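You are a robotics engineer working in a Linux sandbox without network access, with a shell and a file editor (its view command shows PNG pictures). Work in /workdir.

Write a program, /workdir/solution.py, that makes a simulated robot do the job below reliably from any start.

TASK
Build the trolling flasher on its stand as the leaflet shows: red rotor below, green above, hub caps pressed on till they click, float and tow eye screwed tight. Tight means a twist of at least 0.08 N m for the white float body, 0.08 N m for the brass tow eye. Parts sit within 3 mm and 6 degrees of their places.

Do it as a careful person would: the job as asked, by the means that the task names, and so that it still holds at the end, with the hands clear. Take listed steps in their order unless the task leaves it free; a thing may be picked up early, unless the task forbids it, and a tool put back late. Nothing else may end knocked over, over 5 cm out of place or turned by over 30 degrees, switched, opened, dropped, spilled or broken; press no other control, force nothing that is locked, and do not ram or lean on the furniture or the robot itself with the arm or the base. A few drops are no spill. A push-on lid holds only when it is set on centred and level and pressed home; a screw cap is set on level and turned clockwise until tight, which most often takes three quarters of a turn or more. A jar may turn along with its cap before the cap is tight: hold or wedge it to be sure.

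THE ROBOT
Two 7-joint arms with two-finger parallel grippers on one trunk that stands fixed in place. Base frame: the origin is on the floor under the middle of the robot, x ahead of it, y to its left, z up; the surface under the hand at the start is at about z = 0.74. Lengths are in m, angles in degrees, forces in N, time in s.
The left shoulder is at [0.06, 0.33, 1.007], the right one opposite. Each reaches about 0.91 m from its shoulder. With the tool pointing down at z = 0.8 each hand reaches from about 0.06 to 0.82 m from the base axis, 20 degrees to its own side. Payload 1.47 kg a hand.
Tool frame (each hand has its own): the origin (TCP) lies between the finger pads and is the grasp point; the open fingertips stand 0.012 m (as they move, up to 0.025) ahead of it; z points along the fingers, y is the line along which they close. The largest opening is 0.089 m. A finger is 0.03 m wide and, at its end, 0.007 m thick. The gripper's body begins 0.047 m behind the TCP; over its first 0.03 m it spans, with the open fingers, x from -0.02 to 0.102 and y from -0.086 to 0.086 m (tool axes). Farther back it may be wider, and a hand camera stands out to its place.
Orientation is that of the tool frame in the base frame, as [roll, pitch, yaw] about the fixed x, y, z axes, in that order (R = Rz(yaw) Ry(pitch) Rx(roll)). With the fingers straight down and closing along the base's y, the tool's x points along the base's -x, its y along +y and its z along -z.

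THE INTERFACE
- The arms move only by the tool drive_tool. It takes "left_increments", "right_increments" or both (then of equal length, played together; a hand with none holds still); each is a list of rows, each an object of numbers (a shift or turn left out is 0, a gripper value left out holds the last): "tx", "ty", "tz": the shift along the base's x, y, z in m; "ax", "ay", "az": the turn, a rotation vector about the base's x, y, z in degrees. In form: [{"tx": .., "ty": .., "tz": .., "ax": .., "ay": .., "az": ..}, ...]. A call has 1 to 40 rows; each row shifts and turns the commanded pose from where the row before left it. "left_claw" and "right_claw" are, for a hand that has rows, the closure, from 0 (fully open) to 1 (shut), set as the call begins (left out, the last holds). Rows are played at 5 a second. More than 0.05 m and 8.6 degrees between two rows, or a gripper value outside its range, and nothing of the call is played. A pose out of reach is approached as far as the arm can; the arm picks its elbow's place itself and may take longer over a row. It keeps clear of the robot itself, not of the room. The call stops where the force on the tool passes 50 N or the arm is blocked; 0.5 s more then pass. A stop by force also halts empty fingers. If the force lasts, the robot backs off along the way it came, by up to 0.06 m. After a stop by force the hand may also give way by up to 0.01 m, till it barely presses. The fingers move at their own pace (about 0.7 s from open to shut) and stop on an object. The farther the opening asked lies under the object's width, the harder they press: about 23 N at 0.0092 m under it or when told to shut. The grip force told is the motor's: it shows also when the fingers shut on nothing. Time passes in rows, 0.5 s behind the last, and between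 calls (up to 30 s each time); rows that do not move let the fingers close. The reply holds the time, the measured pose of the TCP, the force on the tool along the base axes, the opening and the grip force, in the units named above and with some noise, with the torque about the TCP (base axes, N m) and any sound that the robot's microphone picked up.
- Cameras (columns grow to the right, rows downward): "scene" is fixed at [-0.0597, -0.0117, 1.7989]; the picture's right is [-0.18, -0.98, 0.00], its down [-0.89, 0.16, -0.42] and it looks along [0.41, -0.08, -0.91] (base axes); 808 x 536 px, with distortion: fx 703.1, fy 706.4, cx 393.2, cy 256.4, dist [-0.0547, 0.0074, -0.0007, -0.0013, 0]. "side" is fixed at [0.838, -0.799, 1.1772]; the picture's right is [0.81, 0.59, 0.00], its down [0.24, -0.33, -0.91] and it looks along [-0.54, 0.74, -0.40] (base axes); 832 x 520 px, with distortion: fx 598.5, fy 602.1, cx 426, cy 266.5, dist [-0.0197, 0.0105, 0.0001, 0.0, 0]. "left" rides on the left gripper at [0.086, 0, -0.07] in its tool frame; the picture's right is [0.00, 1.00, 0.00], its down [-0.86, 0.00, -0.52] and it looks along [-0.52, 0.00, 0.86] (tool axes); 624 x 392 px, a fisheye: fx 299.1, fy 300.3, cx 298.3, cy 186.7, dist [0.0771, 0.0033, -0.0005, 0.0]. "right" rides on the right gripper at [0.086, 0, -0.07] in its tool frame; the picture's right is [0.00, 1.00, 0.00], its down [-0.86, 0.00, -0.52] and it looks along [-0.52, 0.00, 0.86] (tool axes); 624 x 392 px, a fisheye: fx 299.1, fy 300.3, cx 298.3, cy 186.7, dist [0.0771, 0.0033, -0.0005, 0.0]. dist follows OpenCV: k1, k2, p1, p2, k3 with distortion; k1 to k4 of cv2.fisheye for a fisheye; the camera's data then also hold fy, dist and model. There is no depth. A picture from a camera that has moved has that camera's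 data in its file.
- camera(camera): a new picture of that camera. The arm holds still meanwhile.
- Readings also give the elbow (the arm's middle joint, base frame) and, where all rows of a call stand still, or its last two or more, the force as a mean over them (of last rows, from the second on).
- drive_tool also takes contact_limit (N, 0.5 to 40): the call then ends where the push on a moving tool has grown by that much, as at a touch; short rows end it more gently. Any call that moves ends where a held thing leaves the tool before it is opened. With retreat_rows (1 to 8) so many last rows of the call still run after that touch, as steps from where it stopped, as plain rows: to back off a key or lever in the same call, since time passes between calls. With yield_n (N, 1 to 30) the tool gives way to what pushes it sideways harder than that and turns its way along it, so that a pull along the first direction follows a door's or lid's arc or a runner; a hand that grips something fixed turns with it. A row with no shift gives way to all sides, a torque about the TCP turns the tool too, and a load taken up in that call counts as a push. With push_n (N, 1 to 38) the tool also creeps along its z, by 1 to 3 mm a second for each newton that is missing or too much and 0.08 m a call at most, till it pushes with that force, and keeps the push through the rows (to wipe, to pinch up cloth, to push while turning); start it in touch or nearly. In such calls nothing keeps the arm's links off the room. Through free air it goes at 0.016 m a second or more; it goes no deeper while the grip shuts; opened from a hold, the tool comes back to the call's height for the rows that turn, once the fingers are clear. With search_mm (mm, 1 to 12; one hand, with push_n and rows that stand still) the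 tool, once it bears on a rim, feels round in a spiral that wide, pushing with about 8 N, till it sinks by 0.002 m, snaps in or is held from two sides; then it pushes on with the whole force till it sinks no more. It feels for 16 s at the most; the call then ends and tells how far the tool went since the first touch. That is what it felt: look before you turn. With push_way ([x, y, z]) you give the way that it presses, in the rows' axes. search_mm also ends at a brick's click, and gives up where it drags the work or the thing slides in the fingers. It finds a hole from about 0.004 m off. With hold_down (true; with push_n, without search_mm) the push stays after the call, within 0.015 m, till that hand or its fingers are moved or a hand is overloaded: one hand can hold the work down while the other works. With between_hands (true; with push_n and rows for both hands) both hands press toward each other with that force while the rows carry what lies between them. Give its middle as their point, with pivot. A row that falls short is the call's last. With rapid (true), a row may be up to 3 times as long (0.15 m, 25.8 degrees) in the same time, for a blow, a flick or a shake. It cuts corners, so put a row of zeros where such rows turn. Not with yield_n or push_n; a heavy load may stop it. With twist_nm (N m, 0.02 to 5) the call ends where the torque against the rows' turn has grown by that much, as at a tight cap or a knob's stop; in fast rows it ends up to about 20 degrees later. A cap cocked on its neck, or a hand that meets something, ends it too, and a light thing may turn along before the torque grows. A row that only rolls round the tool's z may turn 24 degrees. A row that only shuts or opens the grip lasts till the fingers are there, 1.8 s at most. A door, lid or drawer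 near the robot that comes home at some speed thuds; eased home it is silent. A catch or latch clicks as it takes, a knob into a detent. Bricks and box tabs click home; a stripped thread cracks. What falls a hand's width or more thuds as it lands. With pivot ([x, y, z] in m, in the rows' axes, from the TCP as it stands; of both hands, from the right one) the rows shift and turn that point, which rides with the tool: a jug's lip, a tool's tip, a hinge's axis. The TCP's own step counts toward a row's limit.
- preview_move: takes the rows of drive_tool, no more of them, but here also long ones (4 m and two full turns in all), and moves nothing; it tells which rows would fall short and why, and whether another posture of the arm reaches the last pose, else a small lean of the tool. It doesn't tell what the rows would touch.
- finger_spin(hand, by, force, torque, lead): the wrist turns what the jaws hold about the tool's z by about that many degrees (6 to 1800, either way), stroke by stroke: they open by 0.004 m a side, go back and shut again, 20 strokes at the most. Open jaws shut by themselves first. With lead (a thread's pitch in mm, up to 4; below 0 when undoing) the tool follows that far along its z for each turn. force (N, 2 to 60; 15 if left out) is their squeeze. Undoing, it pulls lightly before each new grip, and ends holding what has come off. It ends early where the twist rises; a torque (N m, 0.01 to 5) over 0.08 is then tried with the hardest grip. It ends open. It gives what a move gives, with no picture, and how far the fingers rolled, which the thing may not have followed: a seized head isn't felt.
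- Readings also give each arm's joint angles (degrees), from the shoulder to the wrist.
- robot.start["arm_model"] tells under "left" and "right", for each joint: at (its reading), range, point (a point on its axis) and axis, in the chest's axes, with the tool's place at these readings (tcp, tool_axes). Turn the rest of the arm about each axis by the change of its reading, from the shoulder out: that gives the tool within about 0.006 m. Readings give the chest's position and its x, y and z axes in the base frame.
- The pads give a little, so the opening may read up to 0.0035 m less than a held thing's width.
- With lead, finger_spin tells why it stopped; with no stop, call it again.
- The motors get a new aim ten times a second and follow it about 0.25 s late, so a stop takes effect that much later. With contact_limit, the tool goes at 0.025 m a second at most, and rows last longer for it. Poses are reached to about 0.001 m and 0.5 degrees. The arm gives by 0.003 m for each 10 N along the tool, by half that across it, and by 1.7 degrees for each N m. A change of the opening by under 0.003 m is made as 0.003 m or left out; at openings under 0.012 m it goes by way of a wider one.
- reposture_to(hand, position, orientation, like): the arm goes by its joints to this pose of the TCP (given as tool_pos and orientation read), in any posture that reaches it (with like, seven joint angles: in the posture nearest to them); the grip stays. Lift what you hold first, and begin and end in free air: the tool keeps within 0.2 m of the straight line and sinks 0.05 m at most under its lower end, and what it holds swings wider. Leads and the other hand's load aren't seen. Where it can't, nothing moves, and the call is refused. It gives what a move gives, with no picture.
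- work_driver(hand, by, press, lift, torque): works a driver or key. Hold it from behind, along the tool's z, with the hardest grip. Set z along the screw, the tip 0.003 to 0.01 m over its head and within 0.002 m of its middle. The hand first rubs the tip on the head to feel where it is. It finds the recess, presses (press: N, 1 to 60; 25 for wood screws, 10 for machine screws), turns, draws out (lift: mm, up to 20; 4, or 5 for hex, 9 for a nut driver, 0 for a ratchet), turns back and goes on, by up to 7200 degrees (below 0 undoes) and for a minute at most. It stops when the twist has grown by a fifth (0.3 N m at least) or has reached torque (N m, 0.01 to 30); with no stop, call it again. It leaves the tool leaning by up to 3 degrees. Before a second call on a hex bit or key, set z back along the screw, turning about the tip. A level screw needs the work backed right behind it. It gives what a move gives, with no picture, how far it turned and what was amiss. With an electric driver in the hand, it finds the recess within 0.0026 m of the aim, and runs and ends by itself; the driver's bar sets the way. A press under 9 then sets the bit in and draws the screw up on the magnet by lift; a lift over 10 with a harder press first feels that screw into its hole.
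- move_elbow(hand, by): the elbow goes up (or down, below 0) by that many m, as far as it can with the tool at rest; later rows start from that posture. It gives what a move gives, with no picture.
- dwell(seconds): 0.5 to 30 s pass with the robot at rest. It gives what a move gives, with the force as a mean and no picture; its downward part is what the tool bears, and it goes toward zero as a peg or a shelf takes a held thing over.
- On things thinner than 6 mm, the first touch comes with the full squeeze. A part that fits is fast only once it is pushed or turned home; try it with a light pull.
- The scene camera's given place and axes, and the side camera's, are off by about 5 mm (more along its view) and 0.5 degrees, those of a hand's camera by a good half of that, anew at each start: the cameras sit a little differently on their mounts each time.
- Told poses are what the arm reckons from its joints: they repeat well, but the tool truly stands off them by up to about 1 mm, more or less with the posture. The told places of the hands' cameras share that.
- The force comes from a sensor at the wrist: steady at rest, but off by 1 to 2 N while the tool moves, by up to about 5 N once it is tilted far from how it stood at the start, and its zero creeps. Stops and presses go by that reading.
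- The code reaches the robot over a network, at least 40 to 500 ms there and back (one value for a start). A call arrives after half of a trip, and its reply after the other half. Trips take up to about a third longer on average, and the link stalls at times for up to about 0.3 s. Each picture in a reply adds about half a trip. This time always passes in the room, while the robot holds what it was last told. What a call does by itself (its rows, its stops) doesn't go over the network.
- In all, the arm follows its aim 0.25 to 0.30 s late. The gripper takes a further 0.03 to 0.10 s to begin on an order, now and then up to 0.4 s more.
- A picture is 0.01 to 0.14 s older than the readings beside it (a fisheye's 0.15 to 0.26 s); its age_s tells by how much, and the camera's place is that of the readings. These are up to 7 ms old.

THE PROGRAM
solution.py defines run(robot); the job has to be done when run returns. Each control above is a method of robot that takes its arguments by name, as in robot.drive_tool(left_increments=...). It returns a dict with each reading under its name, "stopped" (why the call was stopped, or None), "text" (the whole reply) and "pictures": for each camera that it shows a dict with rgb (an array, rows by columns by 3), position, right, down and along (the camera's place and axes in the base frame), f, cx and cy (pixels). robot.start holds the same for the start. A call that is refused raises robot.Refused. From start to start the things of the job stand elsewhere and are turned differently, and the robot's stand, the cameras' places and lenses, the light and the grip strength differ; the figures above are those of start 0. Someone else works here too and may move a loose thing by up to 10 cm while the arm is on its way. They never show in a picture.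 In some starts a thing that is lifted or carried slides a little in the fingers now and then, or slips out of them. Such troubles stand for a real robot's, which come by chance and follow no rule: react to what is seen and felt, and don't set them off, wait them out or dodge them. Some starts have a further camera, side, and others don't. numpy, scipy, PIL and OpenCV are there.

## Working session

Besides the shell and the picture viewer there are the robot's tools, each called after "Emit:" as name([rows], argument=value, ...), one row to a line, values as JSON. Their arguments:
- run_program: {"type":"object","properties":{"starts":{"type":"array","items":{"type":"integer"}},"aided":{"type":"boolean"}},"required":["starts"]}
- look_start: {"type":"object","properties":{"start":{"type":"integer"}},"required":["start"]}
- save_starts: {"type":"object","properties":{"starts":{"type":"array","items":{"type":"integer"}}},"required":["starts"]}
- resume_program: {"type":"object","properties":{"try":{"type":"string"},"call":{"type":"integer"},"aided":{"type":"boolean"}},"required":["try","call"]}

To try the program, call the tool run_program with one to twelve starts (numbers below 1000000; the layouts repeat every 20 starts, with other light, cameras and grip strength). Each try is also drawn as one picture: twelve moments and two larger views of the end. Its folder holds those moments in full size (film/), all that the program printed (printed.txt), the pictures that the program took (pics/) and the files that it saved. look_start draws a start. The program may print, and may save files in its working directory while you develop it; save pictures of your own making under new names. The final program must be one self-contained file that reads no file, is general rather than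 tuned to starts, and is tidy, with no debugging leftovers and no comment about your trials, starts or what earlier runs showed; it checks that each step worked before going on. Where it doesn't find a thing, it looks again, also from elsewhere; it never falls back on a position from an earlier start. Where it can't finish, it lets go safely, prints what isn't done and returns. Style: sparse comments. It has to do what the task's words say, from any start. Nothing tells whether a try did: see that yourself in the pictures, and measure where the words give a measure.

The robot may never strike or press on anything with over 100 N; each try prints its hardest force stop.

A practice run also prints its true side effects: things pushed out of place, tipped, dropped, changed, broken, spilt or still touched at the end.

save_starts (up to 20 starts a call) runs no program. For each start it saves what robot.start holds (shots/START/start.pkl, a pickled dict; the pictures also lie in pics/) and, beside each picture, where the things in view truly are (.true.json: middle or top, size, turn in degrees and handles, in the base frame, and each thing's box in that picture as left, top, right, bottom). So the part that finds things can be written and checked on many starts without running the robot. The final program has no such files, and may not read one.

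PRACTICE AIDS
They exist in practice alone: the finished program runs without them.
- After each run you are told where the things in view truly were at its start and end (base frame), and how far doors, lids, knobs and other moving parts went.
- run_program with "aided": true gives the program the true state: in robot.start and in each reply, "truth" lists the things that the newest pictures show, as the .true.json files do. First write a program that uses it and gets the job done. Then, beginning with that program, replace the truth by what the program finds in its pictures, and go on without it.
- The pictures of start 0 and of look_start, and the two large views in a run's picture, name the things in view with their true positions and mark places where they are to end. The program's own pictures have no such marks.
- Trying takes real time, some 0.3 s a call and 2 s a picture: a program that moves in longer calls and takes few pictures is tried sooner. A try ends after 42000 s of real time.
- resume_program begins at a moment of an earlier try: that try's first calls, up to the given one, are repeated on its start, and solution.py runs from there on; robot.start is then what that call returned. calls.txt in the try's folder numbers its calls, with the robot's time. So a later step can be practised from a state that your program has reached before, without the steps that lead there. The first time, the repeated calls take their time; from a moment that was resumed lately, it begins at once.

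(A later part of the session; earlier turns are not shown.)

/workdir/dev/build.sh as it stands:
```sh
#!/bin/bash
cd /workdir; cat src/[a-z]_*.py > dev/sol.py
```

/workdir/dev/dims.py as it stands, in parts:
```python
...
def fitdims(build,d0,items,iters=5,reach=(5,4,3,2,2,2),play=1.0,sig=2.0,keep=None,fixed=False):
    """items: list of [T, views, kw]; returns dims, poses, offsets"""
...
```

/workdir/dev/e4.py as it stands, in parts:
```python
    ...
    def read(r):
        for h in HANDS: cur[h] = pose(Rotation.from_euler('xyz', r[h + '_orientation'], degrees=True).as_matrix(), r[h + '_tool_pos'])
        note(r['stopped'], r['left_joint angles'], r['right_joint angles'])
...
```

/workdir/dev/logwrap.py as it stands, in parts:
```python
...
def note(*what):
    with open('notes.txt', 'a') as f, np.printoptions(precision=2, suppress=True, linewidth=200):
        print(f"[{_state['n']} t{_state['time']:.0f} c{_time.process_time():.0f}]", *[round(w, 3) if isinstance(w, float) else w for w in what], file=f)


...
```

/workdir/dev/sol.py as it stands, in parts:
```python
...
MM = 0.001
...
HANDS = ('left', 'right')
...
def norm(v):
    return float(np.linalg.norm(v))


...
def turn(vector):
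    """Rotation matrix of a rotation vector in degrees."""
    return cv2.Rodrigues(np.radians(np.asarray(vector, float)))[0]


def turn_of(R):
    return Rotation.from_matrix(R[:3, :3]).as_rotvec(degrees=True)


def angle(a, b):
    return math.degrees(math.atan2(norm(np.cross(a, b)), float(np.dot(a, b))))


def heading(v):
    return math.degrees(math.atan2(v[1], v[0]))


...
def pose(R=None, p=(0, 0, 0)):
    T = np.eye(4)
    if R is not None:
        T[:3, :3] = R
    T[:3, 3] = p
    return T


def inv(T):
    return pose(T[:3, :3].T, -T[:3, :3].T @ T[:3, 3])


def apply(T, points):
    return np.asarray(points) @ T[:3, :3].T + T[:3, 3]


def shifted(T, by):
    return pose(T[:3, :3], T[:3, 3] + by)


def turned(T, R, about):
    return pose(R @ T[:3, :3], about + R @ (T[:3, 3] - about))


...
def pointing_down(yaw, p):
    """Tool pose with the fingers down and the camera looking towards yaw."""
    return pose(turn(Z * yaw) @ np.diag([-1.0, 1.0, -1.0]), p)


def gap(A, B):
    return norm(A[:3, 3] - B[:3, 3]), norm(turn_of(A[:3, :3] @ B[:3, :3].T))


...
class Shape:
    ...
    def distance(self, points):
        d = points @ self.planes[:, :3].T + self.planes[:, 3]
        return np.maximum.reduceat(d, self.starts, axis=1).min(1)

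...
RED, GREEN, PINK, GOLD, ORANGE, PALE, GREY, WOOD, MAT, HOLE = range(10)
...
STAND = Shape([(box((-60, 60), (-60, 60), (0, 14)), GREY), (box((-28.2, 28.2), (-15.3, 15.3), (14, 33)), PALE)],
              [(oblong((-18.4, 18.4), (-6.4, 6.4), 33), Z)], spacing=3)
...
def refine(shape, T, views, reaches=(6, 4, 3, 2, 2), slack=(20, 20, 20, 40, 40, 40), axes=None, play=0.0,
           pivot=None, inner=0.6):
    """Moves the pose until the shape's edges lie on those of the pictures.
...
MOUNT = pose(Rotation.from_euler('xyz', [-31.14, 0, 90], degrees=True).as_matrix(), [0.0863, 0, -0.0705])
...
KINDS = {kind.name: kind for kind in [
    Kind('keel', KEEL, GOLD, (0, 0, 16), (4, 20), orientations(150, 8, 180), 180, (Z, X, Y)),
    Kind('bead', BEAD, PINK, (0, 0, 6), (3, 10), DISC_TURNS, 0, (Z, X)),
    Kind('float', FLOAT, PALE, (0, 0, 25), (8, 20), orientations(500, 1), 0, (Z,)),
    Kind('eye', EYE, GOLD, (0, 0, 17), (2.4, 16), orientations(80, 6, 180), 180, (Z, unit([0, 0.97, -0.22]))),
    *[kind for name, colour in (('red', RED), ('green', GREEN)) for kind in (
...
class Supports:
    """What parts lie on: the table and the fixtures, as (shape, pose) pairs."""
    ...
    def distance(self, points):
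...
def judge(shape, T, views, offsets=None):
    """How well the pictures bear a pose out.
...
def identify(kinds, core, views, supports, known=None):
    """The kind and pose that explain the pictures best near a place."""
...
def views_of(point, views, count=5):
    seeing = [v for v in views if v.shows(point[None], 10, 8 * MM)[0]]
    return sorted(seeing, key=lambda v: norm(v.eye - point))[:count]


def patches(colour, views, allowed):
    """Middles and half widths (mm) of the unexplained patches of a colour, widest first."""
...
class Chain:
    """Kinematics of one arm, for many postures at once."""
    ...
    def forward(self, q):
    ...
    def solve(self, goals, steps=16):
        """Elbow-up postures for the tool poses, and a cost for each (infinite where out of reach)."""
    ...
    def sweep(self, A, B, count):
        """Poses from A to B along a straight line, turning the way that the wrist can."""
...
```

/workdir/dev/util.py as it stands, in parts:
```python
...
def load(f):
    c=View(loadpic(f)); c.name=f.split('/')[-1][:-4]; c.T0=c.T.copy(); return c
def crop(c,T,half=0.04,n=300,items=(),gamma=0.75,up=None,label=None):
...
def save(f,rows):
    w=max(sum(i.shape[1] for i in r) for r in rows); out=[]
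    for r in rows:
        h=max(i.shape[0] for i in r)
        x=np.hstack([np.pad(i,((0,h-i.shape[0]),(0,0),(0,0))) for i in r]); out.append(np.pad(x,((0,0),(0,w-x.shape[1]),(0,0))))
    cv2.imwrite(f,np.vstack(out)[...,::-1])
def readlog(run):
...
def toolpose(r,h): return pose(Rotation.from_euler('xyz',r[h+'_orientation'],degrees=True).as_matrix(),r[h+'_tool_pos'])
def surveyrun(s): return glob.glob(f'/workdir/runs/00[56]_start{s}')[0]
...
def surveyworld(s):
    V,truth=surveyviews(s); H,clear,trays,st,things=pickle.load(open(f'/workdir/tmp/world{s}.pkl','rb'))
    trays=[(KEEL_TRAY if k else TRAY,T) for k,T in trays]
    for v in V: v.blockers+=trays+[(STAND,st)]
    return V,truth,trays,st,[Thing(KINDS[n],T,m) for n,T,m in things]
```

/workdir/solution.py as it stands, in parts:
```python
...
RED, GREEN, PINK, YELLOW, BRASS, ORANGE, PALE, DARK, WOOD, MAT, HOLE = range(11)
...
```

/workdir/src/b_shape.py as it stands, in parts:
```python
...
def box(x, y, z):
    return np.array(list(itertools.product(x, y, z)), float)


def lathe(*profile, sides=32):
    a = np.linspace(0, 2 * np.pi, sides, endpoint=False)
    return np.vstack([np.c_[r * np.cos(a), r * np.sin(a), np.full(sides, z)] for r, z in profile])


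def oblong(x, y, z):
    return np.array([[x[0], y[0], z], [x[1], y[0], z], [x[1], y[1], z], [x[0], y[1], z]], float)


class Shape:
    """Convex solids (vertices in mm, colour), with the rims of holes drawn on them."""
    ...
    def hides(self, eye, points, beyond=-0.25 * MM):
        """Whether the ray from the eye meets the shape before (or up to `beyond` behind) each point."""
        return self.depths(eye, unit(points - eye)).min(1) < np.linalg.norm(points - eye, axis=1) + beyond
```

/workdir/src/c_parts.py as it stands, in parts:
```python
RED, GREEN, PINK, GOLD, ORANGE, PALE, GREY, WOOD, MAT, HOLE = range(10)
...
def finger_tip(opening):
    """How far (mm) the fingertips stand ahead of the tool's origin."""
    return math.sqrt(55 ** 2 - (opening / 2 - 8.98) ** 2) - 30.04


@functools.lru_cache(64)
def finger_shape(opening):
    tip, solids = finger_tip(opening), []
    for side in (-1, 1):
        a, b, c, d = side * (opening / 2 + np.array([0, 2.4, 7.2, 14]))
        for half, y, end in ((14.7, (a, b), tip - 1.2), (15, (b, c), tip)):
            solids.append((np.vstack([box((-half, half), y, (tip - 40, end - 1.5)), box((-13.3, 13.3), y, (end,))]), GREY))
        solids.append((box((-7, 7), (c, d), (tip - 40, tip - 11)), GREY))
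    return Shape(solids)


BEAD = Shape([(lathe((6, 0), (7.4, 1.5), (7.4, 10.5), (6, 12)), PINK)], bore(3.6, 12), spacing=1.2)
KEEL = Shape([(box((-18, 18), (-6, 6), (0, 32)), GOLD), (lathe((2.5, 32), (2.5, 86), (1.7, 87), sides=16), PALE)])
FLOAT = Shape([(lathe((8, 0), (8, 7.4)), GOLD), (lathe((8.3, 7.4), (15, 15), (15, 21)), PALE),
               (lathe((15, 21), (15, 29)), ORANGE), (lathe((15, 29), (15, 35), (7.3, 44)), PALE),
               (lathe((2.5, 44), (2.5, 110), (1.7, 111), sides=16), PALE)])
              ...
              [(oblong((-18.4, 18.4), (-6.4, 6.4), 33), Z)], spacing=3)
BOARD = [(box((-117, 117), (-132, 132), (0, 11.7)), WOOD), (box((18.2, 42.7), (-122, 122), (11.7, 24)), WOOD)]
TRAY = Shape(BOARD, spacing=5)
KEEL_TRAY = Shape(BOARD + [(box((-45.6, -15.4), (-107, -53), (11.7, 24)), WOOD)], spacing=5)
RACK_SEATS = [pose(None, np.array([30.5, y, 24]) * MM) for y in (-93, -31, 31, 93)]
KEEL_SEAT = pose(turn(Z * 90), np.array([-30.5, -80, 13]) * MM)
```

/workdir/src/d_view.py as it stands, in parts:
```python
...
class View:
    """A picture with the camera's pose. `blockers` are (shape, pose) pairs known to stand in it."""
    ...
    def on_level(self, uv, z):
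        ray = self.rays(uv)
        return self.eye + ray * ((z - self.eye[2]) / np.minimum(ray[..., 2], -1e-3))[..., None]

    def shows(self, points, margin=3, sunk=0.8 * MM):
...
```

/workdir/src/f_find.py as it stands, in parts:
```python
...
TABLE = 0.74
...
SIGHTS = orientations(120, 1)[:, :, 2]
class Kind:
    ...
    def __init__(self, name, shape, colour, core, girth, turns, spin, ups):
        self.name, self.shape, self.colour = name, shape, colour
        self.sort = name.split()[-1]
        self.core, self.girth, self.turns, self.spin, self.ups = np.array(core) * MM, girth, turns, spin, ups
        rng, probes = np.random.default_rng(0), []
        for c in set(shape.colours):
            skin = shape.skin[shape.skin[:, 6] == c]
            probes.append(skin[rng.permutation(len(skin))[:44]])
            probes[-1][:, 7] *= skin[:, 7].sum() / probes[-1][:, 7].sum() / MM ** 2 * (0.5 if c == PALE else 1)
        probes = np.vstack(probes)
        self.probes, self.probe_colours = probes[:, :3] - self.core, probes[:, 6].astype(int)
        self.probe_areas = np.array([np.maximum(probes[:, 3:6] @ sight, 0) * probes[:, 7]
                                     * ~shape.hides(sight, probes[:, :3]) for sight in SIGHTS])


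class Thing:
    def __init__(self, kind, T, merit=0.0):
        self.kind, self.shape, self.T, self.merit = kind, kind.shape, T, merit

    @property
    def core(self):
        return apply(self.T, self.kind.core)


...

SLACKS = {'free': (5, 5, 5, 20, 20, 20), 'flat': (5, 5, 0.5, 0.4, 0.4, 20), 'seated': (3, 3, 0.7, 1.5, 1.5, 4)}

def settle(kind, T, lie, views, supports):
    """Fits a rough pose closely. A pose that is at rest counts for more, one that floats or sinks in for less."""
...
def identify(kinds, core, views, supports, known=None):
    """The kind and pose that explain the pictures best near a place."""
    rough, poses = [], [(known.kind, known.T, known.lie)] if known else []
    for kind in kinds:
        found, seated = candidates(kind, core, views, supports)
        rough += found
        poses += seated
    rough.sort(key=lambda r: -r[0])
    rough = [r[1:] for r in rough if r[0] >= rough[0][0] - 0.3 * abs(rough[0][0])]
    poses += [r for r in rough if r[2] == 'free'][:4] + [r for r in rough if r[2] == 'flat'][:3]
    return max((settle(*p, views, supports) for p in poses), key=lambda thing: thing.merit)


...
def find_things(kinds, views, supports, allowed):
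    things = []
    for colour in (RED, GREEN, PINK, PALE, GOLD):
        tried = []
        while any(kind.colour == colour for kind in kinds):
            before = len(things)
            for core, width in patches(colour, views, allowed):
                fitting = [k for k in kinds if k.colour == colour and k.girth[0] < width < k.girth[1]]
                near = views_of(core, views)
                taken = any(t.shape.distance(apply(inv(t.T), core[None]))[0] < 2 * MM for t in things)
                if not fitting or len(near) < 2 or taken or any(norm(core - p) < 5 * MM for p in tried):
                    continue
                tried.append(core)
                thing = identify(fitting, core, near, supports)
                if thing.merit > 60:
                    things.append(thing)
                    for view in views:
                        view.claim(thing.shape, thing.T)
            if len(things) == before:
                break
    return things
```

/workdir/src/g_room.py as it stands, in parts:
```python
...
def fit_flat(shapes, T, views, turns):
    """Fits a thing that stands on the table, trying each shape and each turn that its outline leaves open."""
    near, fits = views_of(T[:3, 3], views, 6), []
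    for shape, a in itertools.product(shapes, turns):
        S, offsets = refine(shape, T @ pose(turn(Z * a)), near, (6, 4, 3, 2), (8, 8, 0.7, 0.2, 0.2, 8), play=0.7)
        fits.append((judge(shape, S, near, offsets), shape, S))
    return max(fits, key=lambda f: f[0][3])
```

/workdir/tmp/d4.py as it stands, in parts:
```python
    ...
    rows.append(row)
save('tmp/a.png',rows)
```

```bash
cd /workdir && export OMP_NUM_THREADS=1 && python - <<'E'
p='src/f_find.py'; s=open(p).read()
i=s.index("        rng, probes = np.random"); j=s.index("class Thing")
s=s[:i]+'''        probes = []
        for c in set(shape.colours):
            skin = shape.skin[shape.skin[:, 6] == c]
            skin = skin[np.lexsort(np.round(skin[:, [0, 3, 4, 5]].T / [[0.001], [0.7], [0.7], [0.7]]))]
            probes.append(skin[np.unique(np.linspace(0, len(skin) - 1, 56).astype(int))])
            probes[-1][:, 7] *= skin[:, 7].sum() / probes[-1][:, 7].sum() / MM ** 2 * (0.5 if c == PALE else 1)
        probes = np.vstack(probes)
        self.probes, self.probe_colours = probes[:, :3] - self.core, probes[:, 6].astype(int)
        self.probe_areas = np.array([np.maximum(probes[:, 3:6] @ sight, 0) * probes[:, 7]
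                                     * ~shape.hides(sight, probes[:, :3]) for sight in SIGHTS])
        height = {'vane': 11, 'hub': 11.5, 'cap': 1.5}.get(self.sort)
        self.flip = height and pose(turn(X * 180), Z * height * MM)


'''+s[j:]
s=s.replace('''    return max((settle(*p, views, supports) for p in poses), key=lambda thing: thing.merit)
''','''    best = max((settle(*p, views, supports) for p in poses), key=lambda thing: thing.merit)
    if best.kind.flip is None:
        return best
    return max(best, settle(best.kind, best.T @ best.kind.flip, 'free', views, supports), key=lambda thing: thing.merit)
''')
open(p,'w').write(s)
E
./dev/build.sh; (python tmp/d1.py 0 1 2 3 4 5 6 7 8 9 > tmp/o1 2>&1 & python tmp/d1.py 10 11 12 13 14 15 16 17 18 19 > tmp/o2 2>&1; wait); cat tmp/o1 tmp/o2 | sed 's/trays.*stand//'
```

```text
0  0.2 0.58 2.1s 13.3s {}
   BAD bead [0.465, 0.258, 0.758] [-0.896 -0.286  1.484] 90 0 0 201 flat
1  -0.3 0.53 2.3s 13.9s {}
   BAD green vane [0.243, -0.31, 0.75] [ 1.858 -0.923  5.39 ] 107 74 3 691 free
2  -0.0 0.59 2.2s 12.3s {}
   BAD green hub [0.468, -0.219, 0.764] [  2.187   0.993 -10.834] 180 0 0 2852 flat
   BAD green vane [0.674, -0.263, 0.752] [2.799 2.809 2.579] 17 20 2 673 free
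3  0.0 0.57 2.3s 13.5s {}
   BAD bead [0.388, 0.303, 0.758] [-0.727  0.377  0.175] 7 0 0 220 free
4  0.5 0.62 2.2s 12.6s {}
5  -0.1 0.60 2.1s 12.3s {}
6  -0.0 0.68 2.2s 13.3s {}
   BAD red cap [0.34, 0.304, 0.757] [ 1.494 -0.927 -3.775] 179 0 0 1973 flat
7  0.2 0.55 2.3s 14.4s {'green vane': -1}
   BAD green vane [0.524, -0.398, 0.758] [-64.995  67.791   8.835] 1 90 -38 1427 seated
8  -0.5 0.53 2.2s 13.6s {}
9  -0.0 0.56 2.3s 14.1s {}
   BAD red cap [0.49, 0.354, 0.757] [ 1.294 -0.138 -3.742] 179 0 0 1914 flat
10  -0.3 0.67 2.2s 15.3s {'green vane': 2}
   BAD red hub [0.385, 0.399, 0.764] [ -0.774   1.754 -11.287] 180 0 0 2965 flat
   BAD red cap [0.353, 0.304, 0.757] [ 0.917  0.732 -3.485] 179 0 0 1940 flat
11  -0.1 0.56 2.3s 13.7s {}
12  -0.3 0.61 2.1s 13.3s {}
13  0.5 0.54 2.1s 15.4s {'green vane': 2}
14  -0.2 0.61 2.1s 13.2s {'red vane': -1}
   BAD red vane [0.361, 0.243, 0.75] [196.112 -46.142  14.523] 0 76 -63 1297 seated
   BAD red cap [0.44, 0.304, 0.757] [ 1.454  0.049 -3.504] 179 0 0 1936 flat
15  0.1 0.59 2.2s 13.8s {}
16  -0.4 0.59 2.2s 13.5s {}
   BAD red hub [0.393, 0.383, 0.764] [  0.622  -0.774 -12.149] 179 0 0 2493 flat
   BAD green hub [0.422, -0.366, 0.764] [ -1.086   0.541 -11.525] 180 0 -1 2848 flat
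17  -0.3 0.54 2.3s 13.6s {}
18  -0.3 0.57 2.3s 14.9s {}
19  0.3 0.57 2.3s 14.5s {}
   BAD keel [0.36, 0.26, 0.797] [-0.99   0.701 10.035] 0 0 0 514 flat
```

```bash
cd /workdir && export OMP_NUM_THREADS=1 && cat > tmp/d6.py <<'E'
import sys; sys.path.insert(0,'dev')
from util import *
import sol
old=sol.settle
def st(kind,T,lie,views,sup):
    t=old(kind,T,lie,views,sup); print('   ',kind.name,lie,round(angle(t.T[:3,2],Z)),t.T[:3,3],round(t.merit),np.array(judge(kind.shape,t.T,views)),round(sup.distance(apply(t.T,kind.shape.cloud)).min()/MM,1)); return t
sol.settle=st
rows=[]
for s,name,c in eval(sys.argv[1]):
    V,truth,trays,st,things=surveyworld(s); k=KINDS[name]; sup=Supports(trays+[(STAND,st)])
    P=patches(k.colour,V,lambda p:np.ones(len(p),bool)); core,w=min(P,key=lambda p:norm(p[0]-c)); print(s,name,core,w); near=views_of(core,V)
    t=identify([q for q in KINDS.values() if q.colour==k.colour and q.girth[0]<w<q.girth[1]],core,near,sup)
    rows.append([crop(v,np.array(c),0.05,240,[(t.shape,t.T)]) for v in near])
save('tmp/a.png',rows)
E
python tmp/d6.py "[(6,'red cap',[0.34,0.304,0.757]),(16,'red hub',[0.393,0.383,0.764]),(14,'red vane',[0.361,0.243,0.75]),(7,'green vane',[0.524,-0.398,0.758])]"
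```

```text
6 red cap [0.339 0.304 0.752] 20.301363623687934
    red cap free 0 [0.34  0.304 0.752] 1764 [1875.764    0.993    0.828   91.404] 3.7
    red cap free 180 [0.34  0.304 0.754] 1670 [1889.893    0.994    0.812   69.559] -5.0
    red cap free 0 [0.34  0.304 0.752] 1764 [1874.771    0.993    0.829   91.399] 3.7
    red cap free 0 [0.34  0.304 0.752] 1760 [1876.148    0.993    0.829   91.477] 3.8
    red cap flat 0 [0.34  0.304 0.752] 1882 [1872.516    0.993    0.825   90.802] 3.7
    red cap flat 179 [0.341 0.303 0.758] 1973 [1582.966    0.964    0.422    3.812] -0.5
    red cap flat 180 [0.34  0.304 0.752] 1739 [1795.38     0.985    0.675   46.464] -5.7
    red cap free 0 [0.34  0.304 0.752] 1764 [1875.075    0.993    0.828   91.37 ] 3.7
16 red hub [0.391 0.382 0.755] 24.674607687185386
    red hub free 1 [0.393 0.382 0.752] 2320 [2489.055    0.977    0.662   82.988] 4.7
    red hub free 1 [0.393 0.382 0.752] 2320 [2489.063    0.977    0.662   83.023] 4.7
    red hub free 179 [0.394 0.382 0.764] 2342 [2565.279    0.975    0.633   66.261] -5.0
    red hub free 179 [0.394 0.382 0.764] 2340 [2565.555    0.975    0.633   66.298] -5.0
    red hub flat 179 [0.394 0.382 0.764] 2493 [2564.435    0.977    0.628   64.923] -5.1
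    red hub flat 0 [0.394 0.382 0.752] 2474 [2495.025    0.977    0.667   84.414] 4.8
    red hub flat 0 [0.388 0.392 0.741] 1632 [1770.57     0.914    0.319  -21.293] -5.8
    red hub free 1 [0.393 0.382 0.752] 2319 [2488.547    0.977    0.661   82.781] 4.7
14 red vane [0.345 0.211 0.752] 7.920156763870556
    red vane free 107 [0.348 0.212 0.754] 0 [ 94.922   0.646   0.157 -40.04 ] 1.7
    red vane free 92 [0.348 0.213 0.748] 0 [125.303   0.64    0.253 -25.46 ] -2.0
    red vane free 131 [0.346 0.214 0.757] 0 [ 26.296   0.602   0.152 -38.523] 2.1
    red vane free 92 [0.352 0.206 0.754] 0 [ 66.67    0.621   0.196 -37.384] 4.6
    red vane free 72 [0.344 0.22  0.75 ] 0 [119.316   0.641   0.176 -32.667] 2.1
7 green vane [ 0.5   -0.422  0.761] 9.841247257068433
    green vane free 162 [ 0.501 -0.421  0.763] 0 [346.95    0.709   0.213 -42.478] 0.3
    green vane free 165 [ 0.501 -0.424  0.76 ] 0 [382.927   0.711   0.21  -40.588] -2.4
    green vane free 137 [ 0.501 -0.421  0.765] 0 [262.023   0.713   0.195 -49.797] 2.7
    green vane free 165 [ 0.501 -0.425  0.759] 0 [383.314   0.709   0.21  -40.29 ] -3.2
    green vane free 16 [ 0.501 -0.424  0.752] 0 [353.511   0.701   0.206 -38.99 ] -5.5
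```

View /workdir/tmp/a.png

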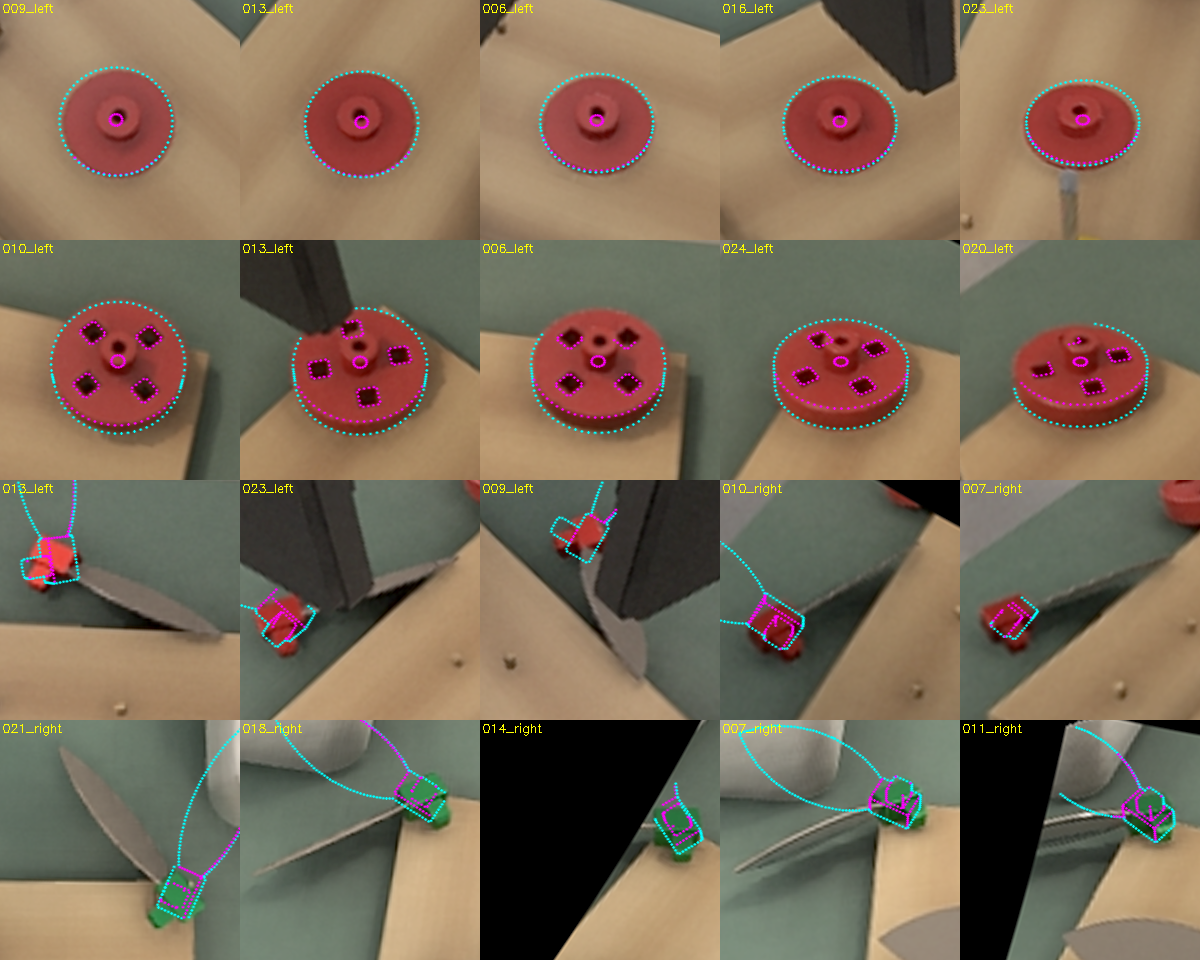

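```bash
cd /workdir && export OMP_NUM_THREADS=1 && cat > tmp/d3.py <<'E'
import sys; sys.path.insert(0,'dev')
from dims import *
import dims
old=dims.refine
dims.refine=lambda sh,T,V,r,play:old(sh,T,V,r,(5,5,0.01,0.005,0.005,5),play=play)
items=[]; sitems=[]
def flat(T): return pose(turn(Z*heading(T[:3,0])),[*T[:2,3],TABLE])
for s in range(0,20,2):
    V,truth,trays,st,things=surveyworld(s)
    for v in V: v.blockers=v.blockers[:2]
    items.append([flat(trays[0][1]),views_of(trays[0][1][:3,3],V,6),{}]); sitems.append([flat(st),views_of(st[:3,3],V,5),{}])
def tray(a,b,h,r0,r1,ry,rz,hx,hy,hw,hl,hz): return Shape([(box((-a,a),(-b,b),(0,h)),WOOD),(box((r0,r1),(-ry,ry),(h,rz)),WOOD),(box((hx-hw,hx+hw),(hy-hl,hy+hl),(h,hz)),WOOD)],spacing=4)
r=fitdims(tray,dict(a=115,b=130,h=12,r0=18,r1=42,ry=120,rz=24,hx=-30,hy=-80,hw=15,hl=27,hz=24),items,iters=4,play=0.3); print(np.mean([x[1][2,3] for x in r]))
def stand(a,h,bx,by,bz,sx,sy): return Shape([(box((-a,a),(-a,a),(0,h)),GREY),(box((-bx,bx),(-by,by),(h,bz)),PALE)],[(oblong((-sx,sx),(-sy,sy),bz),Z)],spacing=3)
r2=fitdims(stand,dict(a=60,h=14,bx=28,by=15,bz=33,sx=18.5,sy=6.5),sitems,iters=4,play=0.3); print(np.mean([x[1][2,3] for x in r2]))
E
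python tmp/d3.py
```

```text
rms 0.252 a=115.24(0.04) b=130.27(0.04) h=10.33(0.10) r0=17.98(0.02) r1=42.13(0.03) ry=120.31(0.05) rz=22.65(0.11) hx=-30.13(0.03) hy=-80.18(0.04) hw=14.95(0.02) hl=28.01(0.03) hz=22.15(0.11)
0.7400152642893328
rms 0.314 a=59.91(0.02) h=11.67(0.10) bx=28.36(0.03) by=15.36(0.02) bz=31.01(0.10) sx=18.35(0.04) sy=6.36(0.02)
0.7400060941706015
```

```bash
cd /workdir && export OMP_NUM_THREADS=1 && cat > tmp/d7.py <<'E'
import sys; sys.path.insert(0,'dev')
from util import *
NAME={'red rotor hub':'red hub','green rotor hub':'green hub','red leaf vane':'red vane','green leaf vane':'green vane'}
for s in range(0,20):
    V,truth,trays,st,things=surveyworld(s); out=[]
    for h in HANDS:
        W=[v for v in V if v.hand==h]; E=[]
        for t in truth:
            if t['name'] in NAME and t['name'].startswith('red')==(h=='left'):
                k=KINDS[NAME[t['name']]]; x=min([x for x in things if x.kind is k],key=lambda x:norm(apply(x.T,k.shape.middle)-t['centre']))
                T=refine(k.shape,x.T,views_of(x.core,W,6),(3,2,2,2),(20,20,20,20,20,20),play=0.2)[0]
                E.append((apply(T,k.shape.middle)-t['centre'])/MM)
        out.append(np.median(E,0).round(1))
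    M=pickle.load(open('tmp/mounts.pkl','rb'))
    print(s,*out,*[((M[s,h][:3,3]-MOUNT[:3,3])/MM).round(1) for h in HANDS])
E
python tmp/d7.py
```

```text
0 [-0.8  0.1  0.5] [-0.7 -0.   1.4] [ 0.5  2.  -0.1] [ 0.4  0.3 -2.2]
1 [0.1 0.5 0.5] [-0.4  0.   1.1] [-2.8  1.  -1.1] [-1.6 -1.4  2.7]
2 [0.3 1.1 0.4] [2.2 1.  1.1] [ 1.7 -1.7 -4. ] [ 1.4  0.2 -1.8]
3 [0.4 0.3 0.2] [-0.1  1.   0.3] [-2.3  2.4  5. ] [-2.6  0.3 -0.9]
4 [-0.4 -0.2  0.7] [0.1 0.5 1.2] [0.7 0.4 3. ] [-1.6 -1.5 -1.3]
5 [ 0.5 -0.4  0.5] [ 0.  -0.7  0.9] [ 3.6  0.7 -2.5] [ 3.6 -0.4 -1. ]
6 [ 0.1 -0.2  0.1] [-0.5 -0.2  1.3] [ 3.3 -0.3 -0.8] [ 0.9 -2.7 -3.8]
7 [0.4 1.3 0.4] [1.8 0.9 2. ] [-5.2  0.8  2.4] [ 0.7  0.3 -0.5]
8 [1.3 0.3 0.8] [-0.2  0.9  0.8] [-2.9  1.6  2.9] [-1.2  0.4  1.4]
9 [0.2 0.4 0.7] [ 0.4 -1.2  1. ] [-3.5  2.8  2.7] [-2.3 -2.   2.9]
10 [-0.1  1.8  0.6] [0.2 2.3 1.1] [ 3.6  2.1 -4.6] [-0.3  3.   0.9]
11 [0.4 0.5 0.4] [0.8 1.4 1.1] [-0.5 -2.8  1.5] [ 1.8  0.9 -4. ]
12 [ 1.7 -0.4  0.1] [-0.8 -0.6  0. ] [ 3.2  0.3 -3.6] [ 3.8 -3.8 -2.3]
13 [-0.1  1.1  0.1] [0.6 0.8 0.6] [ 1.6 -0.1 -2.2] [-2.4 -1.1  0.9]
14 [ 0.8 -0.1  0.2] [ 1.1  0.9 -0.1] [-4.  -1.1  2.9] [0.7 0.7 7.2]
15 [ 1.  -0.   0.1] [-0.4  0.1  0.5] [-0.8 -1.5  4.5] [ 0.  -0.9 -1.3]
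16 [ 0.6 -0.5 -1.2] [-1.4 -0.   0.1] [-4.7 -3.   4.4] [ 0.7 -0.3  1.3]
17 [2.2 0.6 1.3] [ 1.  -0.1  2.7] [-2.2  1.  -1.9] [-2.5 -2.4  0.8]
18 [2.2 1.6 0.2] [0.3 0.1 0.8] [ 3.7 -2.1 -0.7] [-0.2 -1.5 -1.2]
19 [-0.1  0.4  0.7] [-0.4  0.3  0.8] [ 4.6 -0.3 -3.2] [-4.7 -1.7  1.6]
```

```bash
cd /workdir && export OMP_NUM_THREADS=1 && python - <<'E'
p='src/c_parts.py'; s=open(p).read()
s=s.replace("box((-117, 117), (-132, 132), (0, 11.7)), WOOD), (box((18.2, 42.7), (-122, 122), (11.7, 24)","box((-115, 115), (-130, 130), (0, 12)), WOOD), (box((18, 42), (-120, 120), (12, 24)")
s=s.replace("box((-45.6, -15.4), (-107, -53), (11.7, 24))","box((-45, -15), (-108, -52), (12, 24))").replace("[30.5, y, 24]","[30, y, 24]").replace("[-30.5, -80, 13]","[-30, -80, 13]")
open(p,'w').write(s)
p='src/g_room.py'; s=open(p).read()
s=s.replace("(8, 8, 0.7, 0.2, 0.2, 8)","(8, 8, 0.02, 0.01, 0.01, 8)")
open(p,'w').write(s)
p='src/f_find.py'; s=open(p).read()
s=s.replace("'flat': (5, 5, 0.5, 0.4, 0.4, 20), 'seated': (3, 3, 0.7, 1.5, 1.5, 4)","'flat': (5, 5, 0.3, 0.2, 0.2, 20), 'seated': (3, 3, 0.4, 1.5, 1.5, 4)")
s=s.replace('''    things = []
    for colour in (RED''','''    things = []
    for view in views:
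        uv = np.moveaxis(np.indices(view.size[::-1] // 4)[::-1], 0, -1) * 4 + 2
        outside = cv2.resize(1 - allowed(view.on_level(uv, TABLE)).astype(np.uint16), view.size.tolist(),
                             interpolation=cv2.INTER_NEAREST)
        view.claimed |= outside << PALE
    for colour in (RED''')
open(p,'w').write(s)
E
./dev/build.sh; (python tmp/d1.py 0 1 2 3 4 5 6 7 8 9 > tmp/o1 2>&1 & python tmp/d1.py 10 11 12 13 14 15 16 17 18 19 > tmp/o2 2>&1; wait); cat tmp/o1 tmp/o2 | sed 's/trays.*stand//'
```

```text
0  0.2 0.57 2.3s 12.6s {}
   BAD bead [0.465, 0.258, 0.758] [-0.875 -0.322  1.438] 90 0 0 222 flat
1  -0.3 0.51 2.3s 13.6s {}
   BAD green vane [0.243, -0.31, 0.75] [ 1.858 -0.923  5.39 ] 107 74 3 691 free
2  -0.0 0.58 2.1s 11.9s {}
   BAD green vane [0.674, -0.263, 0.752] [2.799 2.809 2.579] 17 20 2 738 free
3  0.0 0.56 2.3s 13.1s {}
4  0.6 0.58 2.0s 12.5s {}
5  -0.0 0.58 2.1s 12.8s {}
6  -0.1 0.65 2.2s 12.9s {}
7  0.2 0.54 2.2s 13.2s {}
8  -0.5 0.51 2.0s 11.8s {}
9  -0.0 0.53 2.0s 12.8s {}
10  -0.3 0.65 2.2s 17.6s {'float': 1}
11  -0.0 0.53 2.3s 13.6s {}
12  -0.3 0.55 2.1s 11.7s {}
13  0.5 0.53 2.1s 15.5s {'eye': -1}
14  -0.3 0.60 2.2s 13.2s {}
15  0.1 0.57 2.2s 13.7s {}
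16  -0.3 0.58 2.2s 12.7s {}
17  -0.3 0.51 2.2s 12.5s {}
18  -0.3 0.56 2.1s 12.3s {}
19  0.3 0.56 2.2s 12.3s {}
   BAD keel [0.36, 0.26, 0.797] [-0.826  0.66  10.3  ] 0 0 1 520 flat
```

```bash
cd /workdir && export OMP_NUM_THREADS=1 && python - <<'E'
p='src/c_parts.py'; s=open(p).read()
s=s.replace('''BEAD = Shape(''','''@functools.lru_cache(64)
def body_shape(opening):
    """The gripper behind its fingers: links, housing, wrist and camera."""
    tip, half = finger_tip(opening), opening / 2
    swung = math.atan2(half - 8.98, tip + 30.04) - math.atan2(35.5, 42)
    elbow = np.array([35, -91]) + np.array([[52, 20], [40, -2]]) @ turn(Z * -math.degrees(swung))[:2, :2].T
    link = [(half + 3, tip - 40), (half + 16, tip - 38), (half + 34, tip - 58), (14, -76), (35, -98), *elbow]
    solids = [np.array([(x, side * y, z) for y, z in link for x in (-18, 18)]) for side in (-1, 1)]
    solids += [box((-22, 32), (-53, 53), (-110, -47)), lathe((44, -225), (44, -100), sides=12),
               box((-57, -22), (-18, 18), (-122, -85)), box((30, 90), (-16, 16), (-130, -95)),
               box((66, 106), (-22, 22), (-105, -55))]
    return Shape([(vertices, GREY) for vertices in solids], spacing=8)


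BEAD = Shape(''')
open(p,'w').write(s)
E
./dev/build.sh; cat > tmp/g1.py <<'E'
import sys; sys.path.insert(0,'dev')
from util import *
rows=[]
def wire(v,T,o,half=0.15,n=400):
    c=apply(T,[0.02,0,-0.09]); sh=body_shape(o); big=Shape([(s/MM,GREY) for s,_ in sh.solids],spacing=3)
    return crop(v,c,half,n,[(big,T),(finger_shape(o),T)])
row=[]
for s in range(20):
    st=pickle.load(open(f'shots/{s}/start.pkl','rb'))
    for cam in ('side','left','right'):
        if cam not in st['pictures']: continue
        v=View(st['pictures'][cam]); v.name=f'{s}{cam}'
        for h in HANDS:
            T=toolpose(st,h); c=apply(T,[[0.02,0,-0.09],[0.09,0,-0.07],[0,0,0]])
            if h!=cam and v.shows(c,25).all() and norm(c[0]-v.eye)<0.8 and len(row)<9: row.append(wire(v,T,89))
save('tmp/a.png',[row[:3],row[3:6],row[6:]])
print(len(row))
E
python tmp/g1.py; ls runs/004_start5/pics | head -40
```

```text
9
000_left.json
000_left.png
000_right.json
000_right.png
000_scene.json
000_scene.png
000_side.json
000_side.png
001_left.json
001_left.png
002_right.json
002_right.png
007_left.json
007_left.png
008_right.json
008_right.png
010_left.json
010_left.png
012_left.json
012_left.png
014_right.json
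014_right.png
016_left.json
016_left.png
017_right.json
017_right.png
022_right.json
022_right.png
023_left.json
023_left.png
026_right.json
026_right.png
027_left.json
027_left.png
030_right.json
030_right.png
031_left.json
031_left.png
035_right.json
035_right.png
```

View /workdir/tmp/a.png

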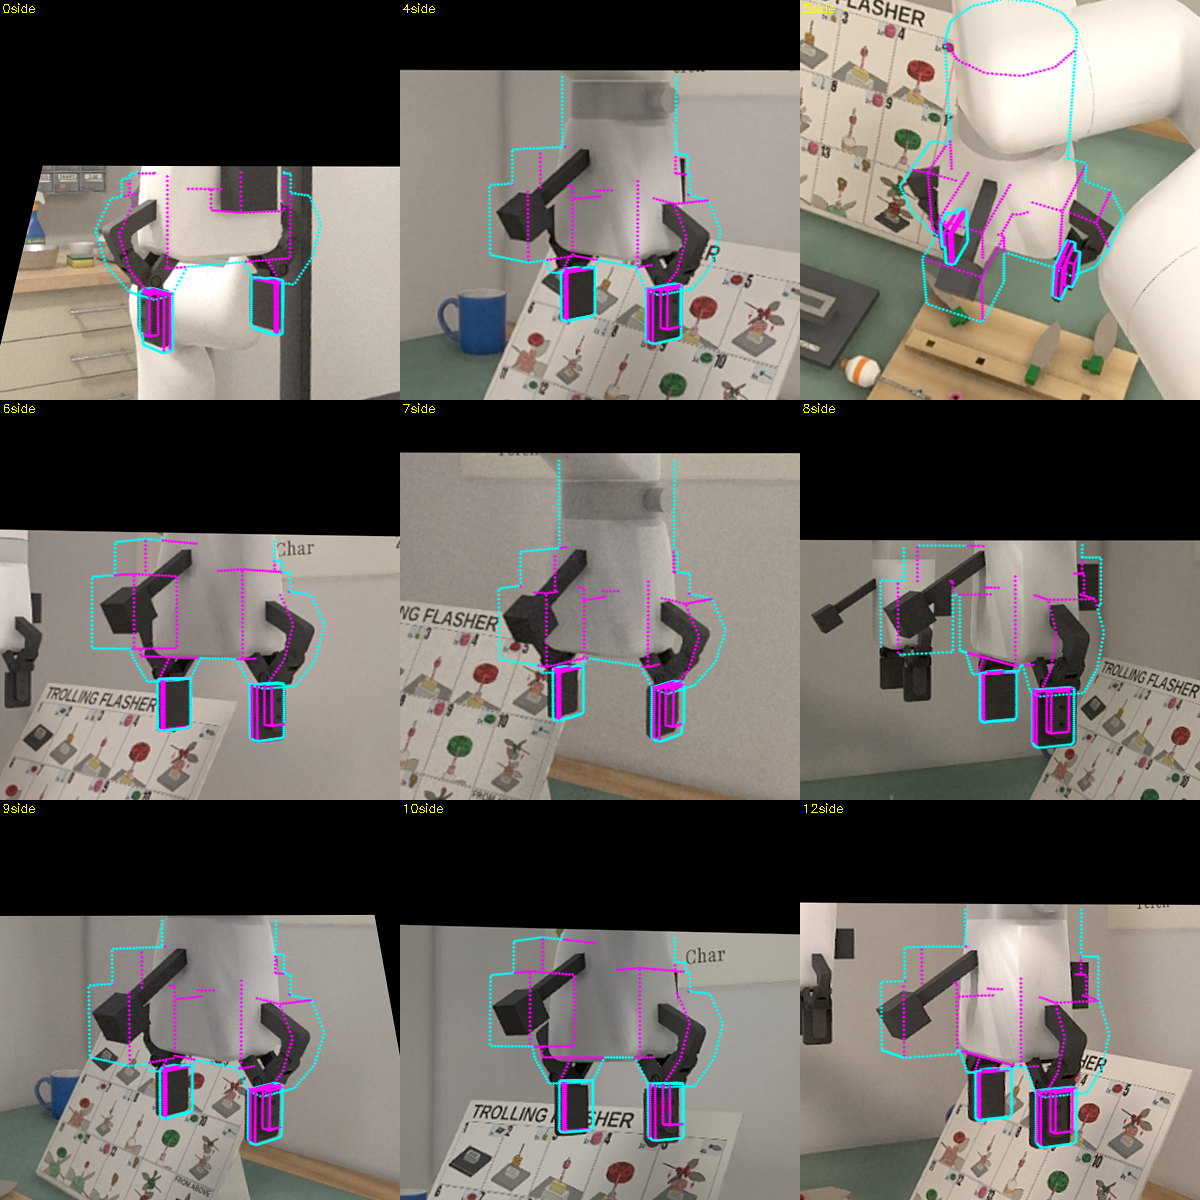

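```bash
cd /workdir && export OMP_NUM_THREADS=1 && cat > tmp/k2.py <<'E'
import sys; sys.path.insert(0,'dev')
from util import *
st=pickle.load(open('shots/0/start.pkl','rb')); chest=pose(np.array(st['chest axes']).T, st['chest position'])
ch=Chain(st['arm_model']['left'],chest); print(ch.range.T)
T=pointing_down(180,[0.5,0.33,0.8]); q,c=ch.solve(T[None]); print(q,c); print(ch.forward(q)[1][0])
L=readlog(surveyrun(3)); r=L[5][2]; print([ (n,list(a)) for n,a,_,_ in L[:7]]); print(L[4][2]['text'][:900])
E
python tmp/k2.py; grep -n "0005" -B8 -A3 dev/e3.py | head -30; grep -n "small\|tiny" runs/004_start5/printed.txt | head -12
```

```text
[[-175. -116. -175.   -3. -175.  -95. -175.]
 [ 175.  118.  175.  181.  175.  178.  175.]]
[[  0.019  10.739   0.    134.76    0.002  34.498   0.01 ]] [0.]
[[0.06  0.33  1.007]
 [0.06  0.33  1.007]
 [0.115 0.33  1.295]
 [0.166 0.33  1.285]
 [0.424 0.33  1.047]
 [0.424 0.33  1.047]
 [0.5   0.33  0.95 ]]
[('start', []), ('reposture_to', ['hand', 'position', 'orientation', 'like']), ('reposture_to', ['hand', 'position', 'orientation', 'like']), ('camera', ['camera']), ('drive_tool', ['rapid', 'left_increments', 'right_increments']), ('camera', ['camera']), ('camera', ['camera'])]
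time: 9.0
left_tool_pos: [0.4123, 0.3912, 0.9402]
left_orientation: [-179.7, -14.8, 0.0]
left_wrist_force: [0.3, -0.2, -0.1]
left_moment: [0.03, 0.04, 0.01]
left_opening: 0.0888
left_grasp_force: 0.1
left_joint angles: [-6.5, -31.2, -4.5, 154.7, 0.2, 41.7, -10.8]
left_elbow: [-0.047, 0.3219, 1.2852]
right_tool_pos: [0.4118, -0.0876, 0.9404]
right_orientation: [179.8, -15.0, 0.1]
right_wrist_force: [0.2, 0.2, -0.2]
right_moment: [-0.04, -0.02, -0.02]
right_opening: 0.0888
right_grasp_force: 0.0
right_joint angles: [-2.2, -18.2, 39.0, 140.2, 3.5, 42.0, 34.2]
right_elbow: [0.0091, -0.295, 1.298]
left joints allow a turn about the tool's z of: [210.0, -230.0]
right joints allow a turn about the tool's z of: [180.0, -220.0]
chest position: [-0.0001, 0.0001, 1.0071]
chest axes: [[1.0, 0.0001, 0.0], [-0.0001, 1.0, 0.0], [0.0, 0.0, 1.0]]
37-    pic('left'); pic('right')
38-    go('s2', left=shifted(cmd['left'], [0, -0.13, 0]), right=shifted(cmd['right'], [0, -0.13, 0]))
39-    pic('left'); note('wait', robot.dwell(seconds=0.5)); pic('left'); pic('right')
40-    go('s3', left=shifted(cmd['left'], [0, -0.13, 0]), right=shifted(cmd['right'], [0, -0.13, 0]), rest=2, rapid=True, step=0.14)
41-    pic('left'); pic('right')
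42-    note('wait', robot.dwell(seconds=0.5))
43-    if o[1] > 0.1:
44-        go('turn', left=pointing_down(90, o + [0.37, 0.2, 0.94]), right=pointing_down(270, o + [0.37, -0.3, 0.94]), rest=1, rapid=True, step=0.14, ang=25)
45:        for d in ([0.001, 0, 0], [0.0005, 0, 0], [-0.001, 0, 0], [0, 0.001, 0], [0, -0.0005, 0], [0, 0, -0.02], [0, 0, 0.0005]):
46-            go('small', left=shifted(cmd['left'], d), right=shifted(cmd['right'], d))
47-        print(robot.preview_move(left_increments=[dict(tx=0.2), dict(tx=0.5), dict(az=-170)]))
48-    else:
```

```bash
cd /workdir && export OMP_NUM_THREADS=1 && cat > dev/e5.py <<'E'
def run(robot):
    st = robot.start
    chest = pose(np.array(st['chest axes']).T, st['chest position'])
    ch = {h: Chain(st['arm_model'][h], chest) for h in HANDS}
    cur = {}; S = {'t': 0}
    def read(r, name='', goals={}):
        for h in HANDS: cur[h] = pose(Rotation.from_euler('xyz', r[h + '_orientation'], degrees=True).as_matrix(), r[h + '_tool_pos'])
        for h, T in goals.items():
            note(name, h, 'dt', round(r['time'] - S['t'], 1), r['stopped'], np.round(r[h + '_joint angles']).astype(int), 'err', (cur[h][:3, 3] - T[:3, 3]) / MM, round(gap(cur[h], T)[1], 2), 'elbow', r[h + '_elbow'])
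        S['t'] = r['time']
    read(st)
    def go(name, rapid=True, **goals):
        n = max(max(math.ceil(gap(T, cur[h])[0] / 0.04), math.ceil(gap(T, cur[h])[1] / (14 if rapid else 6))) for h, T in goals.items())
        kw = {}
        for h, T in goals.items():
            P = [cur[h]] + list(ch[h].sweep(cur[h], T, n))
            kw[h + '_increments'] = [dict(zip(('tx', 'ty', 'tz', 'ax', 'ay', 'az'), map(float, np.r_[B[:3, 3] - A[:3, 3], turn_of(B @ inv(A))]))) for A, B in zip(P, P[1:])] + [{}] * rapid
        r = robot.drive_tool(rapid=rapid, **kw); read(r, f'{name} n={n}', goals)
        if r['stopped']: note(r['text'][:300])
    def repo(h, T):
        q = ch[h].solve(T[None])[0][0]
        try: read(robot.reposture_to(hand=h, position=T[:3, 3].tolist(), orientation=Rotation.from_matrix(T[:3, :3]).as_euler('xyz', degrees=True).tolist(), like=q.tolist()), f'repo {q.round()}', {h: T})
        except robot.Refused as e: note('refused', e)
    def P(yaw, lean, p): return pointing_down(yaw, p) @ pose(turn(Y * lean))
    repo('left', P(180, 15, [0.42, 0.36, 0.97])); repo('right', P(180, 15, [0.42, -0.40, 0.97]))
    repo('left', P(180, 15, [0.42, 0.30, 0.97])); repo('left', P(180, 0, [0.42, 0.2, 0.9])); repo('left', P(90, 0, [0.42, 0.2, 0.9])); repo('left', P(180, 0, [0.42, 0.2, 0.9]))
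    for y in (0.2, 0.32):
        go('lean', left=P(180, 30, [0.42, y, 0.87]))
        for d in ([1, 0, 0], [0.5, 0, 0], [-0.5, 0, 0], [0, 0.5, 0], [0, -0.5, 0]):
            go(f'small {d}', rapid=False, left=shifted(cur['left'], np.array(d) * MM))
        go('tilt 2', rapid=False, left=turned(cur['left'], turn(X * 2), cur['left'][:3, 3]))
        go('tilt -4', rapid=False, left=turned(cur['left'], turn(X * -4), cur['left'][:3, 3]))
        for yaw in (90, 270, 130):
            go(f'stand {yaw}', left=P(yaw, 30, [0.42, -0.05, 0.92]))
        go('back', left=P(180, 0, [0.42, 0.2, 0.9]))
    go('lean45', left=P(180, 45, [0.42, 0.33, 0.87]))
    go('back', left=P(180, 0, [0.42, 0.2, 0.93]))
    robot.drive_tool(left_increments=[{}], right_increments=[{}], left_claw=0.85, right_claw=0.85)
    for d in (0.08, 0.03, 0.018, 0.012, 0.006):
        c = np.array([0.38, 0.0, 0.92])
        L = P(180, 0, c); L = turned(L, turn(X * -45), c); R = P(90, 0, c); R = turned(R, turn(X * 45), c)
        go(f'meet {d}', rapid=d > 0.05, left=shifted(L, -L[:3, 2] * (d + 0.025)), right=shifted(R, -R[:3, 2] * (d + 0.02)))
        note(cur['left'][:3, 2], cur['right'][:3, 2])
    robot.camera(camera='left')
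E
cat dev/sol.py dev/e5.py dev/logwrap.py > solution.py
```

```text
(no output)
```

Emit:
run_program(starts=[0])

```text
start 0: the program ran to its end; ended at 78 s after 39 calls; force stops 0; side effects: pressed on wallx+ with the arm or base; picture: runs/007_start0/film.png
truly, at the start (base frame, m): rigging stand middle [0.43, -0.062, 0.756], turned -123.0 degrees; yellow keel weight middle [0.36, 0.11, 0.797], turned -90.0 degrees; pink spacer bead middle [0.465, 0.258, 0.758], turned 100.0 degrees; pink spacer bead middle [0.315, 0.073, 0.758], turned -104.0 degrees; pink spacer bead middle [0.267, -0.313, 0.746], turned -74.0 degrees; red rotor hub middle [0.266, 0.24, 0.762], turned 7.0 degrees; red leaf vane middle [0.435, 0.364, 0.751], turned 10.0 degrees; red leaf vane middle [0.457, 0.221, 0.766], turned 0.0 degrees; red leaf vane middle [0.457, 0.159, 0.766], turned 0.0 degrees; red leaf vane middle [0.457, 0.097, 0.766], turned 0.0 degrees; green rotor hub middle [0.25, -0.373, 0.752], turned 136.0 degrees; green leaf vane middle [0.461, -0.251, 0.766], turned 0.0 degrees; green leaf vane middle [0.421, -0.487, 0.751], turned -180.0 degrees; green leaf vane middle [0.32, -0.426, 0.762], turned -116.0 degrees; green leaf vane middle [0.534, -0.437, 0.752], turned 0.0 degrees; red hub cap middle [0.34, 0.204, 0.757], turned -90.0 degrees
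truly, at the end (base frame, m): rigging stand middle [0.43, -0.062, 0.756], turned -123.0 degrees; yellow keel weight middle [0.36, 0.11, 0.797], turned -90.0 degrees; pink spacer bead middle [0.465, 0.258, 0.758], turned 100.0 degrees; pink spacer bead middle [0.315, 0.073, 0.758], turned -104.0 degrees; pink spacer bead middle [0.267, -0.313, 0.746], turned -74.0 degrees; red rotor hub middle [0.266, 0.24, 0.762], turned 7.0 degrees; red leaf vane middle [0.435, 0.364, 0.751], turned 10.0 degrees; red leaf vane middle [0.457, 0.221, 0.766], turned 0.0 degrees; red leaf vane middle [0.457, 0.159, 0.766], turned 0.0 degrees; red leaf vane middle [0.457, 0.097, 0.766], turned 0.0 degrees; green rotor hub middle [0.25, -0.373, 0.752], turned 136.0 degrees; green leaf vane middle [0.461, -0.251, 0.766], turned 0.0 degrees; green leaf vane middle [0.421, -0.487, 0.751], turned -180.0 degrees; green leaf vane middle [0.32, -0.426, 0.762], turned -116.0 degrees; green leaf vane middle [0.534, -0.437, 0.752], turned 0.0 degrees; red hub cap middle [0.34, 0.204, 0.757], turned -90.0 degrees
cpu 1 calls 39
```

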